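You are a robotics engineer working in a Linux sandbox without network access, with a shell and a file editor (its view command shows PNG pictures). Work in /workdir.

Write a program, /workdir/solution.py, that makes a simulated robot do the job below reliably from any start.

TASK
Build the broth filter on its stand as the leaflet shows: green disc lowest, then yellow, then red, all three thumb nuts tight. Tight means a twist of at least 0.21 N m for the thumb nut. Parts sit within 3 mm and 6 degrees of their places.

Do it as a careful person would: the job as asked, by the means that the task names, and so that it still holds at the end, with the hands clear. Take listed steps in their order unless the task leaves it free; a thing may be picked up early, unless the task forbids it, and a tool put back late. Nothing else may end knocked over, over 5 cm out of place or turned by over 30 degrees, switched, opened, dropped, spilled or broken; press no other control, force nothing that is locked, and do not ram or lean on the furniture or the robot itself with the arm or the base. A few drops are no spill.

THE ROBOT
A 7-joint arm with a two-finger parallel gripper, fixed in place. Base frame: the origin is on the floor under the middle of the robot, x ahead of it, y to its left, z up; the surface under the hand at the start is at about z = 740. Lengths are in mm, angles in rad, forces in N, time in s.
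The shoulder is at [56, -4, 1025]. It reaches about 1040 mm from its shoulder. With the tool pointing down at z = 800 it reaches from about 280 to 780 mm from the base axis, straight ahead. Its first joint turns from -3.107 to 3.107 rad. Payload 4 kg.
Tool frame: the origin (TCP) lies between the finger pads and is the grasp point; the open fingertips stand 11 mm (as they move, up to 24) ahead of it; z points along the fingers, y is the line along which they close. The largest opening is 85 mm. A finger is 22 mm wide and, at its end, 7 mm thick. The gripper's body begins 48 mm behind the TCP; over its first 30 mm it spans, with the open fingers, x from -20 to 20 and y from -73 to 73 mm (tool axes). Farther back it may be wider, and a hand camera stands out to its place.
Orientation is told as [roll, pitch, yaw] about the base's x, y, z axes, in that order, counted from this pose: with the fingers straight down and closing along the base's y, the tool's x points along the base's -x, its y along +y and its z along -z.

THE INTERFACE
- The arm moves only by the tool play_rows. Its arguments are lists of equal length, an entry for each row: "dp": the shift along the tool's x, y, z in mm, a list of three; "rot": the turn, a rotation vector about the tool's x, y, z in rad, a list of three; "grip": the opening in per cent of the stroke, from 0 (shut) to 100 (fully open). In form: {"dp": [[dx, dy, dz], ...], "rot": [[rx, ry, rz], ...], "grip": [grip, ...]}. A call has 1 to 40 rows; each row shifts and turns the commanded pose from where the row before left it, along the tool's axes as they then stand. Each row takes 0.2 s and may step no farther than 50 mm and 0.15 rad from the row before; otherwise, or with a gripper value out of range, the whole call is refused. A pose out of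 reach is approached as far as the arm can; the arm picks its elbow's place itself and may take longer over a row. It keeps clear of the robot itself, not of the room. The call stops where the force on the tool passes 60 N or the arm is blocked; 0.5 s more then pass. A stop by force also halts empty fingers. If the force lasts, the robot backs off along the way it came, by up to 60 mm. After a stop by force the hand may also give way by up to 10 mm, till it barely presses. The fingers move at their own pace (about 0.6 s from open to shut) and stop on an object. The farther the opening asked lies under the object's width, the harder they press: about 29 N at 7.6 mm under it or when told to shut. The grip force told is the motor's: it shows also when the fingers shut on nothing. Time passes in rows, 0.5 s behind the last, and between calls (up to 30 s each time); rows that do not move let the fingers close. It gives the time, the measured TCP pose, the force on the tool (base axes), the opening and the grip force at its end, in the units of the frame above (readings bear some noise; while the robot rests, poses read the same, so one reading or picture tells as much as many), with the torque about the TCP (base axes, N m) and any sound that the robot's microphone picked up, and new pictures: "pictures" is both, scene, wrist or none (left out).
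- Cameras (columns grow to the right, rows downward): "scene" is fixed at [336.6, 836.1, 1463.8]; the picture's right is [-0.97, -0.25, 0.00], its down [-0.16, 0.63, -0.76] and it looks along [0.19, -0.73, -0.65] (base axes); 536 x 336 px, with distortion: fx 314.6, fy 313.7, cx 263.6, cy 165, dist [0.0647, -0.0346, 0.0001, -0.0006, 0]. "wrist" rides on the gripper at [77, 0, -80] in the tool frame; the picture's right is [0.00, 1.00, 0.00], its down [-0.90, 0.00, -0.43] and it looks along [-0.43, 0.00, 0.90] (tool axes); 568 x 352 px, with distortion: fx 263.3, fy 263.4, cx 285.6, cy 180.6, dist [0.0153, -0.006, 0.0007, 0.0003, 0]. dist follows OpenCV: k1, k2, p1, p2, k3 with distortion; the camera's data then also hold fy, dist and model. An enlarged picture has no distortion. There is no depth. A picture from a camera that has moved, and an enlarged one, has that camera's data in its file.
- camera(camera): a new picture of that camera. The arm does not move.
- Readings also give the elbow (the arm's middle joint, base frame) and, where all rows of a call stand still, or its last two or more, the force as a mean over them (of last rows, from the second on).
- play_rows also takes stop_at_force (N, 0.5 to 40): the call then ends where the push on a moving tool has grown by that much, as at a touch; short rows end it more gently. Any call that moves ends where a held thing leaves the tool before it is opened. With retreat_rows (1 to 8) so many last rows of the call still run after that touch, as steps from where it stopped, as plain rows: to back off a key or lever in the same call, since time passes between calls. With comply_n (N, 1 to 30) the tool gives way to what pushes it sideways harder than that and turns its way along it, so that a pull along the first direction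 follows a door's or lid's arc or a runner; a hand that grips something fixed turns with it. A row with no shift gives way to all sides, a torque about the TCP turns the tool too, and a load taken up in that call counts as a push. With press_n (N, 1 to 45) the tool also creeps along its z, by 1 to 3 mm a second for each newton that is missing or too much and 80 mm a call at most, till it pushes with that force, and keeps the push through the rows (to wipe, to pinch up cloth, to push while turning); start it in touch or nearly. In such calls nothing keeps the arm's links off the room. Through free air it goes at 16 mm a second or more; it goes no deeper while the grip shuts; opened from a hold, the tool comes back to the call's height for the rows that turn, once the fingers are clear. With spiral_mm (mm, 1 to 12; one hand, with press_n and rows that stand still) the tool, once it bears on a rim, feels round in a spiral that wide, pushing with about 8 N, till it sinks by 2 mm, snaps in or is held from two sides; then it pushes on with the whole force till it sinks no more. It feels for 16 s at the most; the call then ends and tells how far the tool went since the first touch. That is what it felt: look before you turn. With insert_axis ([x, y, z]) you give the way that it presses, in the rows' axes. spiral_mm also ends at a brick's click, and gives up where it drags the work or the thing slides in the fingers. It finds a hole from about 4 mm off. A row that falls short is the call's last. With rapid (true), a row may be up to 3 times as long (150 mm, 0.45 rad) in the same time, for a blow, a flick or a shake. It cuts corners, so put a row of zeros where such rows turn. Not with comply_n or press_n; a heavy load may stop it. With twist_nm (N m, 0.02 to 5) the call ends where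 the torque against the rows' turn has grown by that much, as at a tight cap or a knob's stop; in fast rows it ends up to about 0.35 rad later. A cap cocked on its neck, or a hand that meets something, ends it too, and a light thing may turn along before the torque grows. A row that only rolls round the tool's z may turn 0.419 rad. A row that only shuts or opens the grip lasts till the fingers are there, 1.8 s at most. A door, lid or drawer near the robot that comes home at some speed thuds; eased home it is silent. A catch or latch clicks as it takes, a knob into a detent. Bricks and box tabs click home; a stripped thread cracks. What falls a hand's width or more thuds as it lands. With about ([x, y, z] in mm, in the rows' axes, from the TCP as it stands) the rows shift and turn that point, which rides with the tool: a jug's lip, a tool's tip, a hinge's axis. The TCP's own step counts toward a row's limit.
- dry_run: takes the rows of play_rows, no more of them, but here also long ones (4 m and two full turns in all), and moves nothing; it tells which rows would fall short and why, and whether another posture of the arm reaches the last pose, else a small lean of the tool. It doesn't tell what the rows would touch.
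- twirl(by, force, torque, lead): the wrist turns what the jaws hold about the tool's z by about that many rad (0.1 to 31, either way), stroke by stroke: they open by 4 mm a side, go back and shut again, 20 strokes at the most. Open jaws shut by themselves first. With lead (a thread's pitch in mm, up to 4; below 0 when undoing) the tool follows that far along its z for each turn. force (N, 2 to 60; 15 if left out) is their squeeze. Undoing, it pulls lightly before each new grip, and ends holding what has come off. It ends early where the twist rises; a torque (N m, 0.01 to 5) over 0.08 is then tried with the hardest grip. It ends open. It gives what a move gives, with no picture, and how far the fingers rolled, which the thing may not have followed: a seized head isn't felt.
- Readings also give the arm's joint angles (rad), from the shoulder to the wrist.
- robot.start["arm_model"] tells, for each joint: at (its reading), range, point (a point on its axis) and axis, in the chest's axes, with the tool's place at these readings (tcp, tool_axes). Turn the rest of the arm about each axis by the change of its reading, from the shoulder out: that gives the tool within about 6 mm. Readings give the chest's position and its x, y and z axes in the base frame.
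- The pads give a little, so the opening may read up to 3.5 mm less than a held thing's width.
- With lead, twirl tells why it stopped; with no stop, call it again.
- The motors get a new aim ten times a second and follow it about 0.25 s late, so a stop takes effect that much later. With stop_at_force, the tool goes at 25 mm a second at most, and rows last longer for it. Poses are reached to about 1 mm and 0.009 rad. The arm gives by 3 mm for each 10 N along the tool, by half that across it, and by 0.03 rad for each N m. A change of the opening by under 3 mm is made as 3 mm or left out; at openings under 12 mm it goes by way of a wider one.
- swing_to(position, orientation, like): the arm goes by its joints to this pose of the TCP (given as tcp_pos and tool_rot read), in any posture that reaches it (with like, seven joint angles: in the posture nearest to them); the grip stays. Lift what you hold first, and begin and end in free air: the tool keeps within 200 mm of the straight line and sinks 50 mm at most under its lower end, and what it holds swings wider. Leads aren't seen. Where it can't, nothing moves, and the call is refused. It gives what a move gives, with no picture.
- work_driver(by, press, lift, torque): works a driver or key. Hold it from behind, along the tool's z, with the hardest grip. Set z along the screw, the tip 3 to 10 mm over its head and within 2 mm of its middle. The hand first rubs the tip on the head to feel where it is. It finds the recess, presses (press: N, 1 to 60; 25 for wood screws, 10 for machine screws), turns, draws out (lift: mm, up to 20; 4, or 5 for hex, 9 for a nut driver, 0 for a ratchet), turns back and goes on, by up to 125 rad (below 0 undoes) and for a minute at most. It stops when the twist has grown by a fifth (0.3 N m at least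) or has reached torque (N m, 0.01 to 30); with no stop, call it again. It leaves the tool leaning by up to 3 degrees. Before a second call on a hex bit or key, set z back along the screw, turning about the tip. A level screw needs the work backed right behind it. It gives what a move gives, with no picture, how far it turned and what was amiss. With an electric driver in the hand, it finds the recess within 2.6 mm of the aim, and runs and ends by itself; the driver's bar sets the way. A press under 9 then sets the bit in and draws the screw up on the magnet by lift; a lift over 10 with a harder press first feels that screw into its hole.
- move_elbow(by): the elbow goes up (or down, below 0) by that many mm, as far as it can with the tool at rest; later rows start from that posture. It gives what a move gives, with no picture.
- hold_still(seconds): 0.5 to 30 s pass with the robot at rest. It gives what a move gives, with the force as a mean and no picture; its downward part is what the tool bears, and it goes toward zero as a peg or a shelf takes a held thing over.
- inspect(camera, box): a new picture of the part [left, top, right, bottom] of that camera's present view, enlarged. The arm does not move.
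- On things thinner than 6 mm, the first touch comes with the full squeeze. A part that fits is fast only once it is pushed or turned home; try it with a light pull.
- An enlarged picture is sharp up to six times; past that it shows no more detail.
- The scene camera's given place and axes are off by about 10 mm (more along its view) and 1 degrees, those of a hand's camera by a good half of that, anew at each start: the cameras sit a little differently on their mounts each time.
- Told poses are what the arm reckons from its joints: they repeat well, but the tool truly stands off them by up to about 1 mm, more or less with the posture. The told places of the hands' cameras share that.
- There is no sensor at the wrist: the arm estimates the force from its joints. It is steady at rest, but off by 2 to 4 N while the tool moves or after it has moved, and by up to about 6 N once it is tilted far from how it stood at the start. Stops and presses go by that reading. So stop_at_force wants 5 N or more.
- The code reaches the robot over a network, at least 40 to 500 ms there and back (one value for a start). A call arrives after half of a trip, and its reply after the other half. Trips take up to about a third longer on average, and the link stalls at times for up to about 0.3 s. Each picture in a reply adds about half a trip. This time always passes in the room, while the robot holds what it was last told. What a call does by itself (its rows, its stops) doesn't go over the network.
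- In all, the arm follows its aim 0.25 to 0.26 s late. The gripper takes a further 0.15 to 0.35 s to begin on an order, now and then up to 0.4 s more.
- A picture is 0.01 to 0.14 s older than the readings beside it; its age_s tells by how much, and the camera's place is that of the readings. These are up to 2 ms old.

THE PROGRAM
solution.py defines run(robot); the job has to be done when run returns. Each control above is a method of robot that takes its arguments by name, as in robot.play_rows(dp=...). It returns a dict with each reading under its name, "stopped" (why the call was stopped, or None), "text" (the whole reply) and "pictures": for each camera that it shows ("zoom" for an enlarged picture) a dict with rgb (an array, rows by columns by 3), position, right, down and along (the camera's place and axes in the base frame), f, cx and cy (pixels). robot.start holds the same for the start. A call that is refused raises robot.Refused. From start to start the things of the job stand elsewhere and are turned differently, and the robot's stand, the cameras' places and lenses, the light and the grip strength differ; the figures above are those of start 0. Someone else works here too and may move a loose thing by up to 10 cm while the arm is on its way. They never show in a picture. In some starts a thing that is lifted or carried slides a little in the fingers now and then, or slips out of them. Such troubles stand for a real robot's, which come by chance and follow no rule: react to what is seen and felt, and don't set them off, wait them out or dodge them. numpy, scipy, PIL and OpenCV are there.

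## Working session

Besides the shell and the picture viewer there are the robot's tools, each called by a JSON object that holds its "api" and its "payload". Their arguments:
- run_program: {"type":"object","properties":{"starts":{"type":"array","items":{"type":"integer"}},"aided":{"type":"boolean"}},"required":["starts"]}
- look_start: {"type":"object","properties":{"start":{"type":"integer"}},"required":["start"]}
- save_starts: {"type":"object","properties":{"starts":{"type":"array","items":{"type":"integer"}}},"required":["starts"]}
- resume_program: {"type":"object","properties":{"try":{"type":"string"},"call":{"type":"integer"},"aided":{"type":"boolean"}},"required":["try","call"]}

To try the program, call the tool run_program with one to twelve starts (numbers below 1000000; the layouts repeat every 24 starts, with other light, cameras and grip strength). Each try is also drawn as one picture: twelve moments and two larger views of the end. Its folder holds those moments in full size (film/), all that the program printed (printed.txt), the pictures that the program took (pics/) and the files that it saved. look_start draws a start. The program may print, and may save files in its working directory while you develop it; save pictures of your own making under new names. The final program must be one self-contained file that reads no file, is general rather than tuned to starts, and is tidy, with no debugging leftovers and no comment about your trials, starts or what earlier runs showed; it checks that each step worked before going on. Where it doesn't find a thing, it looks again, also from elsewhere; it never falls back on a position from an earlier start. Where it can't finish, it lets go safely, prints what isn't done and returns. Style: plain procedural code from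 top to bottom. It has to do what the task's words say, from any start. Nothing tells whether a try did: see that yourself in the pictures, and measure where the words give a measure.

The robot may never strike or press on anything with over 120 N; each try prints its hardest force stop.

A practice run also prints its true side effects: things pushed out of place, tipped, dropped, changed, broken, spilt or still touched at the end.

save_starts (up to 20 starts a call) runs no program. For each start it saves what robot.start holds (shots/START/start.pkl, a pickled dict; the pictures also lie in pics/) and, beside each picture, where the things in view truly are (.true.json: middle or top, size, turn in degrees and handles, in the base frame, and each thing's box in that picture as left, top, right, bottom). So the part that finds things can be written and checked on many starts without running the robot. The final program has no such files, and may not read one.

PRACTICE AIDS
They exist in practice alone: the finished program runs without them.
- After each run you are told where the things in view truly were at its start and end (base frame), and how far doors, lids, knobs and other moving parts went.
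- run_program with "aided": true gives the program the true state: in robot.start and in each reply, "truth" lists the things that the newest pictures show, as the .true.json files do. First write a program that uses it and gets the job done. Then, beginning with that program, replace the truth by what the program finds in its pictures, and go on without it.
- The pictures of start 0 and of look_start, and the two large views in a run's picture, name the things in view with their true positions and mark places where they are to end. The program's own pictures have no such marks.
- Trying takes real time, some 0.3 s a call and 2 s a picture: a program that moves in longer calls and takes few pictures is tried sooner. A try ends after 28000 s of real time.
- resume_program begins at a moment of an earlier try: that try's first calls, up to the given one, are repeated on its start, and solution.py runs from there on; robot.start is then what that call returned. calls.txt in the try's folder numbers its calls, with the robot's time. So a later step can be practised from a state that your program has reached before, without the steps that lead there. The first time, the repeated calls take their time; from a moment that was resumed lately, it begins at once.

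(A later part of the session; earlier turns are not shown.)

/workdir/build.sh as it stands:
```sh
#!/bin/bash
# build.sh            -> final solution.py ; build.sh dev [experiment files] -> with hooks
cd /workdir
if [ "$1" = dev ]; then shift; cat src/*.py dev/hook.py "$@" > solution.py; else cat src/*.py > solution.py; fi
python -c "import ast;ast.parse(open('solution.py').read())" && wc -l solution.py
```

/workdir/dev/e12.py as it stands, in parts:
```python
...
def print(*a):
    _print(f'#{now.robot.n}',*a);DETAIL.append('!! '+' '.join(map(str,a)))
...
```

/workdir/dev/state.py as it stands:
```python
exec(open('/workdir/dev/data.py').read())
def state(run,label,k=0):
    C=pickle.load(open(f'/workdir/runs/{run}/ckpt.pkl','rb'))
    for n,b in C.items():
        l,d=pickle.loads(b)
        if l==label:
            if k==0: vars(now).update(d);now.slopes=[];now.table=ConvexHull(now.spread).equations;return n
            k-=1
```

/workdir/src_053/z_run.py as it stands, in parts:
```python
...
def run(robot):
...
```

```bash
cd /workdir && cat dev/t_block.py; python - <<'EOF'
import pickle,glob,sys
sys.path.insert(0,'/workdir')
import numpy as np
for r in sorted(glob.glob('runs/054_*')):
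    print(r); 
    import subprocess
    print(subprocess.run(f"grep 'fit#.* block' {r}/detail.txt | tail -4 | cut -c1-120; grep 'fit#.* sleeve' {r}/detail.txt | tail -3| cut -c1-120",shell=True,capture_output=True,text=True).stdout)
EOF
```

```text
exec(open('/workdir/dev/state.py').read())
import os
for d in sorted(glob.glob('/workdir/runs/05[13]_*')+glob.glob('/workdir/runs/046_*')):
    LOG,FITS=load(d);state(os.path.basename(d),0)
    B={}
    for n,kind,p,out,q,_ in [f for f in FITS if len(f)==6]:
        if kind=='block' and q>0.4: B[tuple((out[:2,3]/60).round())]=(out,q)
    E=[t for t in now.things if t.kind in EARED]
    print(d[-2:],[(round(q,2),round(np.mean([apart(o,t.pose) for t in E])),round(apart(o,now.stand.pose))) for o,q in B.values()],end=' ')
runs/054_start31
   fit#18 block q0.79 e0.63 at [701.1, 52.9, 740.0] moved [0.3, -0.0, 0.0] turn [0.0, 0.0, 0.2]
   fit#36 sleeve q0.48 e0.68 at [689.9, -16.5, 752.0] moved [0.3, 0.2, 0.0] turn [0.0, 0.0, 0.0]
   fit#36 sleeve q0.44 e0.58 at [772.0, 56.8, 752.0] moved [-0.0, -0.1, 0.0] turn [0.0, 0.0, 0.0]
   fit#36 sleeve q0.18 e0.21 at [642.8, 93.5, 752.0] moved [0.3, 0.6, 0.0] turn [0.0, 0.0, 0.0]

runs/054_start55
   fit#18 block q0.71 e0.60 at [704.1, 51.1, 740.0] moved [-0.1, -0.3, 0.0] turn [0.0, 0.0, -0.5]
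   fit#36 sleeve q0.46 e0.60 at [690.9, -17.8, 752.0] moved [-0.2, 0.1, 0.0] turn [0.0, 0.0, 0.0]
   fit#36 sleeve q0.44 e0.54 at [732.0, 18.5, 752.0] moved [-0.1, -0.1, 0.0] turn [0.0, 0.0, 0.0]
   fit#36 sleeve q0.38 e0.44 at [773.5, 54.7, 752.0] moved [-0.0, 0.5, 0.0] turn [0.0, 0.0, 0.0]

runs/054_start7
   fit#20 block q0.82 e0.64 at [703.0, 50.9, 740.0] moved [0.1, 0.3, 0.0] turn [0.0, 0.0, 0.1]
   fit#36 sleeve q0.48 e0.63 at [691.2, -18.6, 752.0] moved [0.2, -0.5, 0.0] turn [0.0, 0.0, 0.0]
   fit#36 sleeve q0.49 e0.61 at [773.5, 54.8, 752.0] moved [-0.5, 0.4, 0.0] turn [0.0, 0.0, 0.0]
   fit#36 sleeve q0.52 e0.59 at [732.3, 18.3, 752.0] moved [-0.2, -0.1, 0.0] turn [0.0, 0.0, 0.0]

runs/054_start79
   fit#18 block q0.71 e0.60 at [704.7, 51.8, 740.0] moved [0.4, -0.4, 0.0] turn [0.0, 0.0, -0.0]
   fit#36 sleeve q0.49 e0.61 at [692.1, -17.8, 752.0] moved [0.3, -0.1, 0.0] turn [0.0, 0.0, 0.0]
   fit#36 sleeve q0.43 e0.46 at [774.7, 54.5, 752.0] moved [-0.0, 0.2, 0.0] turn [0.0, 0.0, 0.0]
   fit#36 sleeve q0.49 e0.58 at [733.2, 18.5, 752.0] moved [-0.0, 0.2, 0.0] turn [0.0, 0.0, 0.0]
```

```bash
cd /workdir && cat src/b_parts.py src/c_arm.py
```

```text
# ---------------------------------------------------------------- the parts' shapes

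def turned(outline, rims, flanks=(), at=(0, 0, 0)):
    """A turned body: its (radius, height) outline, the rims and the flanks that show as edges."""
    section = np.zeros((1200, 240), np.uint8)
    cv2.fillPoly(section, [np.round(4 * np.array(outline) + [0, 8]).astype(np.int32)], 1)
    section = cv2.erode(section, np.ones((5, 5), np.uint8))
    return Record(outline=np.array(outline, float), rims=rims, flanks=flanks, section=section,
                  at=np.array(at, float))


def tube(inner, outer, low, high):
    return [(inner, low), (outer, low), (outer, high), (inner, high)]


def ears(low, high):
    rims = [(11.5, high - 0.3), (11.5, low + 0.3), (6.2, high), (4.4, high - 1.6)]
    return [turned(tube(4.6, 11.5, low, high - 0.4), rims, at=rod) for rod in RODS]


def shape(bodies, lines=(), filling=()):
    """A part made of turned bodies, with its straight edges and a cloud of surface points."""
    cloud = [np.reshape(filling, (-1, 3))]
    for body in bodies:
        for a, b in zip(body.outline, np.roll(body.outline, -1, 0)):
            for radius, height in np.linspace(a, b, int(np.linalg.norm(b - a) / 9) + 1, endpoint=False):
                if radius > 0.8 * body.outline[:, 0].max():
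                    cloud.append(body.at + circle(radius, height, max(6, int(radius * 0.8))))
    cloud = np.vstack(cloud)
    core = np.vstack([np.reshape(filling, (-1, 3))] + [body.at + circle(radius - 2, height, int(radius / 2))
                                                       for body in bodies for radius, height in body.rims])
    return Record(bodies=bodies, lines=lines, cloud=cloud, core=core, height=cloud[:, 2].max(),
                  radius=np.linalg.norm(cloud[:, :2], axis=1).max())


def sides(corners, height):
    return list(zip(corners + Z * height, np.roll(corners, -1, 0) + Z * height))


def arms(low, high):
    return [rod * share + unit(np.cross(Z, rod)) * aside + Z * height for rod in RODS
            for share in (0.53, 0.63, 0.73, 0.83) for aside in (-5, 5) for height in (low, high)]


PLATE_CORNERS = np.array([[-65.0, -90, 0], [95, -90, 0], [95, 90, 0], [-65, 90, 0]])
BLOCK_CORNERS = np.array([[-1, -1, 0], [1, -1, 0], [1, 1, 0], [-1, 1, 0]]) * [*BLOCK, 0] / 2
DISC = shape([turned([(0, 10.5), (32, 10.5), (32, 0), (35, 0), (36, 1.3), (36, 24.7), (35, 26), (32, 26),
                      (32, 14), (0, 14)], [(36, 24.7), (32, 26), (36, 1.3)], [(36, 3, 23)])])
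SHAPES = {
    "green": DISC, "yellow": DISC, "red": DISC,
    "sleeve": shape([turned(tube(4.8, 9, 0.4, 84.6), [(9, 84.5), (5.2, 85), (4.4, 84.2), (9, 0.5)],
                            [(9, 3, 82)])]),
    "beaker": shape([turned([(0, 0), (32, 0), (32, 82), (30, 82), (30, 2), (0, 2)],
                            [(32, 81.7), (30.8, 81.7), (32, 0.7)], [(32, 5, 78)])]),
    "ring": shape([turned([(38.5, 0), (41.5, 0), (41.5, 18), (38.5, 18), (36.6, 16), (36.6, 10.5),
                           (32, 10.5), (32, 7.5), (36.6, 7.5), (36.6, 2)],
                          [(41.5, 17.8), (41.5, 0.2), (32, 10.3), (32, 7.7)], [(41.5, 2, 16)])]),
    "washer": shape([turned(tube(4.8, 11, 0.4, 7.6), [(11, 7.5), (11, 0.5), (5.3, 8), (4.45, 7.2)],
                            [(11, 2, 6)])]),
    "nut": shape([turned([(4.5, 0), (8.5, 0), (8.5, 5), (13.7, 5), (13.7, 16), (4.5, 16)],
                         [(13.6, 15.7), (13.6, 5.2), (5.1, 16), (4, 15), (8.5, 0.3), (5.1, 0), (4, 1)], [(13.9, 6, 15)])]),
    "funnel": shape([turned([(5.8, 0), (36, 0), (36, 25), (35, 26), (32, 26), (32, 11), (5.8, 4)],
                            [(36, 25), (31.8, 25.8), (5.8, 4), (36, 0.5)])] + ears(0, 11),
                    filling=arms(1, 10)),
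    "hopper": shape([turned([(32, 0), (36, 0), (36, 30), (43, 58), (40, 58), (32, 30)],
                            [(43, 57.8), (40, 58), (36, 0.7), (32, 0)], [(36, 2, 29)])] + ears(11, 22), filling=arms(12, 21)),
    "stand": shape([turned(tube(0, 4, PLATE_TOP, ROD_TOP), [(3, ROD_TOP), (4, ROD_TOP - 1.6)],
                           [(4, 60, ROD_TOP - 3)], at=rod) for rod in RODS]
                   + [turned(tube(33.5, 36, RECESS_FLOOR, PLATE_TOP - 2), [(33.5, PLATE_TOP - 2)])],
                   lines=sides(PLATE_CORNERS, 0) + sides(PLATE_CORNERS, PLATE_TOP),
                   filling=[(x, y, PLATE_TOP) for x in np.linspace(-65, 95, 15) for y in np.linspace(-90, 90, 17)]),
    "block": shape([], lines=sides(BLOCK_CORNERS, BLOCK_TOP),
                   filling=[(x, y, BLOCK_TOP) for x in np.linspace(-0.5, 0.5, 24) * BLOCK[0]
                            for y in np.linspace(-0.5, 0.5, 18) * BLOCK[1]]),
    "peg": shape([turned(tube(0, 4, 0, 24), [])]),
    "rods": shape([turned(tube(0, 4, ROD_TOP - 90, ROD_TOP), [(3, ROD_TOP), (4, ROD_TOP - 19)],
                          [(4, ROD_TOP - 18, ROD_TOP - 2), (4, ROD_TOP - 80, ROD_TOP - 20)], at=rod) for rod in RODS]),
}
STACKED = ("green", "yellow", "red", "ring")
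SYMMETRIC = STACKED + ("washer", "sleeve")
EARED = ("funnel", "hopper")
NEEDED = {"stand": 1, "sleeve": 3, "beaker": 1, "funnel": 1, "ring": 4, "green": 1, "yellow": 1, "red": 1,
          "hopper": 1, "washer": 3, "nut": 3}


def loose(kind, pose, **more):
    """A thing that lies about. One that is built in also has a seat, which is its pose in the stand's frame."""
    return Record(kind=kind, pose=pose, seat=None, tried=[], **more)


def things_of(kind):
    return [thing for thing in now.things if thing.kind == kind]


def forget(thing):
    """Drops a thing from the known ones and notes where to look for it."""
    now.things = [other for other in now.things if other is not thing]
    now.last_seen[thing.kind] = thing.pose[:3, 3] * [1, 1, 0] + Z * TABLE


def dismiss(thing):
    """Drops a find that has turned out to be something else, so that it is not taken for a part again."""
    now.things = [other for other in now.things if other is not thing]
    now.mirages.append(thing)

# ---------------------------------------------------------------- the arm

def note(reply):
    """Keeps the readings of a reply. The aim is the pose that the motors were last told."""
    now.pose = shift(reply["tcp_pos"])
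    now.pose[:3, :3] = Rotation.from_euler("xyz", reply["tool_rot"]).as_matrix() @ np.diag([-1.0, 1, -1])
    now.aim = now.pose
    now.force = np.array(reply["contact_force"])
    now.twist = float(np.array(reply["wrist_torque"]) @ now.pose[:3, 2])
    now.gap = reply["finger_gap"]
    now.joints = np.array(reply["joint angles"])
    return reply


def learn_arm(start):
    """Takes the lengths of the arm's links from its model."""
    model = start["arm_model"]
    point = np.array(model["point"]) + start["chest position"]
    now.shoulder = np.array([point[0, 0], point[0, 1], point[1, 2]])
    now.upper, now.fore = np.linalg.norm(point[3] - point[1]), np.linalg.norm(point[5] - point[3])
    now.wrist = np.linalg.norm(np.array(model["tcp"]) + start["chest position"] - point[5])


def posture(pose, nearest=315):
    """The joint angles for a tool pose with the elbow up, or None where it is too near a limit or the robot's body."""
    wrist = pose[:3, 3] - now.wrist * pose[:3, 2] - now.shoulder
    span = np.linalg.norm(wrist)
    cosine = (span ** 2 - now.upper ** 2 - now.fore ** 2) / (2 * now.upper * now.fore)
    if not np.cos(2.42) < cosine < np.cos(0.3) or np.hypot(pose[0, 3], pose[1, 3]) < nearest:
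        return None
    q1, q4 = np.arctan2(wrist[1], wrist[0]), np.arccos(cosine)
    q2 = np.arccos(wrist[2] / span) - np.arctan2(now.fore * np.sin(q4), now.upper + now.fore * cosine)
    m = (turn(Z * q1) @ turn(Y * (q2 + q4))).T @ pose @ turn(Z * np.pi)
    q5, q6, q7 = -np.arctan2(m[1, 2], m[0, 2]), np.arccos(m[2, 2]), -np.arctan2(m[2, 1], -m[2, 0])
    if q2 < -0.3 or abs(q1) > 1.9 or abs(q5) > 1.7 or not 0.35 < q6 < 1.98 or abs(q7) > 2.8:
        return None
    return np.array([q1, q2, 0, q4, q5, q6, q7])


def arm_at(q):
    """The elbow's place and the tool's pose for joint angles."""
    elbow = (shift(now.shoulder) @ turn(Z * q[0]) @ turn(Y * q[1]) @ shift(Z * now.upper) @ turn(-Z * q[2]))
    tool = (elbow @ turn(Y * q[3]) @ shift(Z * now.fore) @ turn(-Z * q[4]) @ turn(Y * q[5])
            @ turn(-Z * (q[6] + np.pi)) @ shift(Z * now.wrist))
    return elbow[:3, 3], tool


def tip_reach(gap):
    """How far the fingertips stand ahead of the TCP at an opening."""
    return np.sqrt(57.2 ** 2 - (gap / 2 - 5.2) ** 2) - 32.9


def mirrored(boxes):
    return np.array(boxes + [((a[0], -b[1], a[2]), (b[0], -a[1], b[2])) for a, b in boxes], float)


def finger_outline(gap):
    """What the camera sees of the fingers, as boxes in the tool frame: (low corner, high corner)."""
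    tip, half = tip_reach(gap), gap / 2
    return mirrored([((-11, half, tip - 40), (11, half + 7, tip)), ((-9, half, tip - 40), (9, half + 12.5, tip - 6)),
                     ((-18, half, tip - 60), (18, half + 30, tip - 40))])


def finger_boxes(gap):
    """The room that the fingers take, whose backs widen like wedges."""
    tip, half = tip_reach(gap), gap / 2
    return mirrored([((-11, half, tip - 40), (11, half + 7, tip))]
                    + [((-9, half, tip - 40), (9, half + back, tip - up)) for up, back in ((6, 15), (15, 20), (27, 26))]
                    + [((-18, max(half - 12, 0), tip - 60), (18, half + 30, tip - 40)),
                       ((-18, 0, -105), (18, 60 + 13 * gap / STROKE, tip - 60))])


# The palm, the camera on its bracket, the housing behind it and the plug box on the far side.
HAND_BOXES = np.array([((-22, -40, -100), (22, 40, -48)), ((37, -14, -130), (98, 14, -81)),
                       ((35, -47, -168), (82, 47, -135)), ((-54, -19, -125), (-30, 19, -84))], float)


def hand_corners(gap):
    boxes = np.vstack([finger_boxes(gap), HAND_BOXES])
    corners = [np.stack([boxes[:, i, 0], boxes[:, j, 1], boxes[:, k, 2]], 1)
               for i in (0, 1) for j in (0, 1) for k in (0, 1)]
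    return np.vstack(corners + [circle(62, -now.wrist, 8)])


def obstacles(leaving_out=()):
    """Surface points of all known things that stand still."""
    clouds = [apply(t.pose, SHAPES[t.kind].cloud) for t in now.things
              if t is not now.held and not any(t is other for other in leaving_out)]
    return np.vstack(clouds + [np.zeros(3)])


def segment_distance(points, a, b):
    share = np.clip((points - a) @ (b - a) / ((b - a) @ (b - a)), 0, 1)
    return np.linalg.norm(points - a - share[:, None] * (b - a), axis=1).min()


def clearance(pose, gap, points, q=None, load=None):
    """How near the hand, its load (points in the tool frame) and the arm come to points."""
    local = apply(inverse(pose), points)
    room = min(60, segment_distance(local, -Z * 110, -Z * 250) - 39,
               segment_distance(local, -Z * 260, -Z * now.wrist) - 48)
    near = local[np.linalg.norm(local + Z * 40, axis=1) < 220]
    boxes = np.vstack([finger_boxes(gap), HAND_BOXES])
    if load is not None:
        boxes = np.vstack([boxes, [(load.min(0), load.max(0))]])
    if len(near):
        outside = np.maximum(boxes[:, 0] - near[:, None], near[:, None] - boxes[:, 1])
        room = min(room, np.sqrt((np.maximum(outside, 0) ** 2).sum(2).min()))
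    if q is not None:
        elbow = arm_at(q)[0]
        room = min(room, segment_distance(points, elbow, apply(pose, -Z * now.wrist)) - 65,
                   segment_distance(points, now.shoulder, elbow) - 70)
    return room


def overhang(pose, gap):
    """How far the hand stands out over the area that the things span, toward walls and leaflet."""
    return max(0.0, beyond(now.area, apply(pose, hand_corners(gap))).max())


def play(poses, gaps=None, **options):
    """Runs the tool through poses, with an opening for each. Returns why it was stopped, or None."""
    gaps = [now.opening] * len(poses) if gaps is None else gaps
    for first in range(0, len(poses), 40):
        path, now.opening = [now.aim] + poses[first:first + 40], gaps[first:first + 40][-1]
        steps = list(zip(path, path[1:]))
        reply = note(now.robot.play_rows(
            dp=[(a[:3, :3].T @ (b[:3, 3] - a[:3, 3])).round(4).tolist() for a, b in steps],
            rot=[turn_between(a, b).round(6).tolist() for a, b in steps],
            grip=[100 * gap / STROKE for gap in gaps[first:first + 40]], **options))
        if now.held is not None:
            check_hold()
        if reply["stopped"]:
            return reply["stopped"]
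        if "out of reach" not in reply["text"]:
            lag = np.linalg.norm(now.pose[:3, 3] - path[-1][:3, 3])
            now.aim = between(path[-1], now.pose, [0.3 / max(1.2, lag)])[0] if lag < 12 else now.pose
    return None


def paced(way, step):
    """Rows along a list of poses, at most step apart and eased in and out."""
    lengths = [max(np.linalg.norm(b[:3, 3] - a[:3, 3]) / step, np.linalg.norm(turn_between(a, b)) / 0.13, 1e-6)
               for a, b in zip(way, way[1:])]
    marks = np.r_[0, np.cumsum(lengths)]
    count = int(np.ceil(marks[-1])) + (1 if marks[-1] > 1 else 0)
    speeds = np.ones(count)
    speeds[[0, -1]] = 0.5
    rows = []
    for mark in np.cumsum(speeds) / speeds.sum() * marks[-1]:
        i = min(np.searchsorted(marks, mark), len(lengths)) - 1
        rows += between(way[i], way[i + 1], [(mark - marks[i]) / lengths[i]])
    return rows


def move(pose, step=30.0, **options):
    """Goes straight to a pose. Returns why it was stopped, or None."""
    return play(paced([now.aim, pose], step), **options)


def feel_to(pose, force, step=5.0):
    """Goes gently to a pose. Tells whether it met something: the force reading is rough, so a touch has to repeat."""
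    touch = None
    for _ in range(5):
        stopped = move(pose, step, stop_at_force=force)
        if not stopped:
            return False
        if "force" not in stopped or (touch is not None and is_near(now.pose, touch, 1.3)):
            break
        touch = now.pose
    return True


def press_through(poses, force, **options):
    """Runs the tool through poses while it pushes straight down with a force."""
    play(poses, press_n=force, insert_axis=(-now.pose[2, :3]).tolist(), **options)
    now.aim = shift(-Z * 0.3 * max(0, now.force[2] - 2)) @ now.pose


def set_gap(gap):
    play([now.aim], [float(np.clip(gap, 0, STROKE))])


def raised(pose, height):
    """The pose lifted to a height, and drawn toward the robot as far as its reach asks."""
    inward = unit((now.shoulder - pose[:3, 3]) * [1, 1, 0])
    for pull in (0, 20, -20, 40, -40, 70, -70, 100, 140, 180, 230):
        lifted = shift(Z * max(0, height - pose[2, 3]) + inward * pull) @ pose
        if posture(lifted) is not None:
            return lifted
    return None


def rise(by, step=30.0):
    """Goes up by so much, or by as much of it as the arm can."""
    for share in (1, 0.8, 0.6, 0.4):
        pose = raised(now.aim, now.aim[2, 3] + by * share)
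        if pose is not None:
            return move(pose, step)
    return move(shift(Z * by / 2) @ now.aim, step)


def straight_way(a, b):
    return between(a, b, np.linspace(0, 1, int(np.linalg.norm(b[:3, 3] - a[:3, 3]) / 9) + 2))


def joint_way(a, b):
    """Poses between two reachable ones, as the joints turn evenly."""
    qa, qb = posture(a), posture(b)
    count = int(np.abs(qb - qa).max() / 0.05 + np.linalg.norm(b[:3, 3] - a[:3, 3]) / 9) + 2
    return [arm_at(q)[1] for q in np.linspace(qa, qb, count)]


def load_points():
    return None if now.held is None else apply(now.in_hand, SHAPES[now.held.kind].cloud)


def spare_room(legs, gap, points, load, least):
    """By how much a way of three legs (up, across, down) stays farther from the things than it has to.

    A load also has to stay over the table, and clear of it.
    """
    start, goal = legs[0][0], legs[2][-1]
    near = [min(28.0, clearance(pose, gap, points, posture(pose), load)) - 3 for pose in (start, goal)]
    allowed = max(overhang(start, gap), overhang(goal, gap), 60) + 10
    spare = np.inf
    if load is not None:
        out = beyond(now.table, np.array(legs[0] + legs[1] + legs[2])[:, :3, 3])
        lows = [apply(pose, load)[:, 2].min() for pose in [start, goal] + legs[1]]
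        spare = min((max(out[0], out[-1], -30) + 10 - out.max()) / 5, min(lows) - min(lows[:2] + [TABLE + 30]) + 5)
    for number, leg in enumerate(legs):
        i = 0
        while i < len(leg) and spare > least:
            pose = leg[i]
            room = clearance(pose, gap, points, posture(pose), load)
            if room < min(near + [9]):
                return -np.inf
            wanted = (near[0], min(28, near[0] + apart(pose, start) / 5, near[1] + apart(pose, goal) / 5), near[1])[number]
            spare = min(spare, room - wanted, (allowed - overhang(pose, gap)) / 4,
                        pose[2, 3] - min(start[2, 3], goal[2, 3], TABLE + 170) + 12)
            i += max(1, int(room / 14))
    return spare


def way_between(start, goal, cruising=CRUISING):
    """The lowest way from one pose to another that keeps clear of the things, if need be nearer the robot, or None."""
    points, load, gap = obstacles(), load_points(), max(now.gap, now.opening)
    best = (-25, None)
    lowest = max(min(start[2, 3], goal[2, 3]), cruising if apart(start, goal) > 70 else 0)
    heights = np.arange(lowest, max(start[2, 3], goal[2, 3], 1170) + 40, 40)
    for pulls, height in product(((0, 0), (0, 90), (90, 0), (90, 90)), heights):
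        a, b = (raised(shift(unit((now.shoulder - p[:3, 3]) * [1, 1, 0]) * pull) @ p, height)
                for p, pull in zip((start, goal), pulls))
        if a is None or b is None:
            continue
        legs = [straight_way(start, a), joint_way(a, b), straight_way(b, goal)]
        spare = spare_room(legs, gap, points, load, best[0])
        if spare > best[0]:
            best = (spare, legs[0] + legs[1] + legs[2])
        if spare >= 0:
            break
    return best[1]


def way_to(goal, cruising):
    """A way to a pose, if need be by a detour to one side of its start or end."""
    way = way_between(now.aim, goal, cruising)
    for angle, end in product((0.2, -0.2, 0.4, -0.4), (now.aim, goal)):
        via = raised(shift(now.shoulder) @ turn(Z * angle) @ shift(-now.shoulder) @ end, TABLE + 200)
        if (way is None and via is not None and overhang(via, now.gap) < 60
                and clearance(via, max(now.gap, now.opening), obstacles(), posture(via), load_points()) > 28):
            there = way_between(now.aim, via)
            on = there and way_between(via, goal)
            way = on and there + on
    if way is None:
        raise NoWay("there is no clear way for the arm")
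    return way


def postures_along(poses):
    """The joint angles that the arm will have at poses. It takes the smallest steps, and so its elbow strays."""
    def step_between(a, b):
        return np.r_[(b[:3, 3] - a[:3, 3]) / 1000, a[:3, :3] @ turn_between(a, b)]

    postures = [now.joints]
    for pose in poses:
        q, tool = postures[-1], arm_at(postures[-1])[1]
        rates = np.array([step_between(tool, arm_at(q + nudge)[1]) for nudge in np.eye(7) / 1000]).T * 1000
        postures.append(q + np.linalg.pinv(rates, 0.01) @ step_between(tool, pose))
    return postures[1:]


def has_strayed(q, points):
    """Whether the elbow is far from up, or out toward a wall, or the forearm down near things."""
    elbow, tool = arm_at(q)
    return abs(q[2]) > 0.6 or abs(q[2]) > 0.2 and (
        beyond(now.area, elbow) > -30 or segment_distance(points, elbow, apply(tool, -Z * now.wrist)) < 110)


def halt_for_elbow(way):
    """Where on a way there is room to put the elbow back up, if it would stray: last before that, or first after."""
    points, load, marks = obstacles(), load_points(), range(0, len(way), 3)
    postures = dict(zip(marks, postures_along(way[::3])))
    strayed = next((i for i in marks if has_strayed(postures[i], points)), None)
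    for i in sorted(marks, key=lambda i: (i > strayed, abs(i - strayed))) if strayed is not None else ():
        if (abs(postures[i][2]) > 0.15 and posture(way[i]) is not None
                and clearance(way[i], now.gap, points, None, load) > 26 + 20 * abs(postures[i][2])):
            return i
    return None


def travel(goal, cruising=CRUISING):
    """Goes to a pose round or over the things, with halts to keep the elbow up."""
    way, stopped = way_to(goal, cruising), None
    for _ in range(5):
        i = None if stopped else halt_for_elbow(way)
        if i is None:
            break
        stopped = (i and play(paced(way[:i + 1], 42.0))) or swing(way[i])
        way = [now.aim] + way[min(i + 1, len(way) - 1):]
    stopped = stopped or play(paced(way, 42.0))
    if not stopped and not is_near(now.pose, goal, 8):
        stopped = swing(goal)
    if stopped:
        raise Trouble(f"the arm was stopped on its way ({stopped})")
    if not is_near(now.pose, goal, 15):
        raise NoWay("the arm fell short")
    lag = np.linalg.norm(now.pose[:3, 3] - now.aim[:3, 3])
    now.aim = between(now.pose, now.aim, [0.7 / max(0.7, lag)])[0]


def visits(poses):
    """Goes to one pose after the other, and passes over those that the arm cannot get to."""
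    for pose in poses:
        try:
            travel(pose)
        except NoWay:
            continue
        yield pose


def swing(pose):
    """Goes to a pose by the joints, with the elbow up, if that way is clear. Returns why it was stopped, or None."""
    goal, points, load = posture(pose), obstacles(), load_points()
    if goal is None or any(clearance(arm_at(q)[1], now.gap, points, q, load) < 20 for q in np.linspace(now.joints, goal, 30)):
        return None
    angles = Rotation.from_matrix(pose[:3, :3] @ np.diag([-1.0, 1, -1])).as_euler("xyz")
    try:
        reply = note(now.robot.swing_to(position=pose[:3, 3].tolist(), orientation=angles.tolist(),
                                        like=posture(pose).tolist()))
    except now.robot.Refused:
        return None
    if now.held is not None:
        check_hold()
    if is_near(now.pose, pose, 2.5):
        now.aim = pose
    return reply["stopped"]
```

```bash
cd /workdir && rm -rf src_054 && cp -r src src_054 && ./build.sh && cp solution.py final_055.py && python -m pyflakes solution.py 2>&1 | head; awk 'length>125' solution.py | wc -l; python - <<'EOF'
import re,ast
s=open('/workdir/solution.py').read()
t=ast.parse(s)
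names=[n.name for n in t.body if isinstance(n,(ast.FunctionDef,ast.ClassDef))]
for n in t.body:
    if isinstance(n,ast.Assign):
        for x in ast.walk(n.targets[0]):
            if isinstance(x,ast.Name): names.append(x.id)
print('unused',[n for n in names if len(re.findall(r'\b'+n+r'\b',s))<2])
print('dups',[n for n in set(names) if names.count(n)>1])
print(re.findall(r'.*(?:open\(|truth|pickle|imwrite|print\().*',s))
print([l for l in s.split('\n') if '#' in l])
EOF
```

```text
2427 solution.py
python3.13: No module named pyflakes
5
unused []
dups []
['            print(f"{kind}: {trouble}; trying again.")', '            print(f"{trouble}; looking again.")', '        print(f"The hand could not be parked: {trouble}.")', '        print("The filter is built and all three nuts are tight.")', '        print(f"Stopped: {trouble}. Not done: {\'\'.join(kind + \', \' for kind, _ in steps_left())}tightening the nuts.")']
["# All that the program knows at the moment: the arm's readings, the things, what is held.", '# ---------------------------------------------------------------- poses', "# ---------------------------------------------------------------- the parts' shapes", '# ---------------------------------------------------------------- the arm', '# The palm, the camera on its bracket, the housing behind it and the plug box on the far side.', '# ---------------------------------------------------------------- pictures and edge fitting', '# ---------------------------------------------------------------- finding things', "# Colours as log ratios of red to green and of green to blue, with the table's grey at zero.", '# ---------------------------------------------------------------- finding things that lie anyhow', '# ----------------------------------------------------------------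 looking round', '# ---------------------------------------------------------------- choosing grasps', '# ---------------------------------------------------------------- picking and placing', '        # Turned to and fro under a push, a nut lets its chamfer draw it onto the rod.', '        # The stack has play: draw it onto the axis, and ease off so that the opening fingers do not drag it.', '# ---------------------------------------------------------------- the thumb nuts', '# ---------------------------------------------------------------- the job']
```

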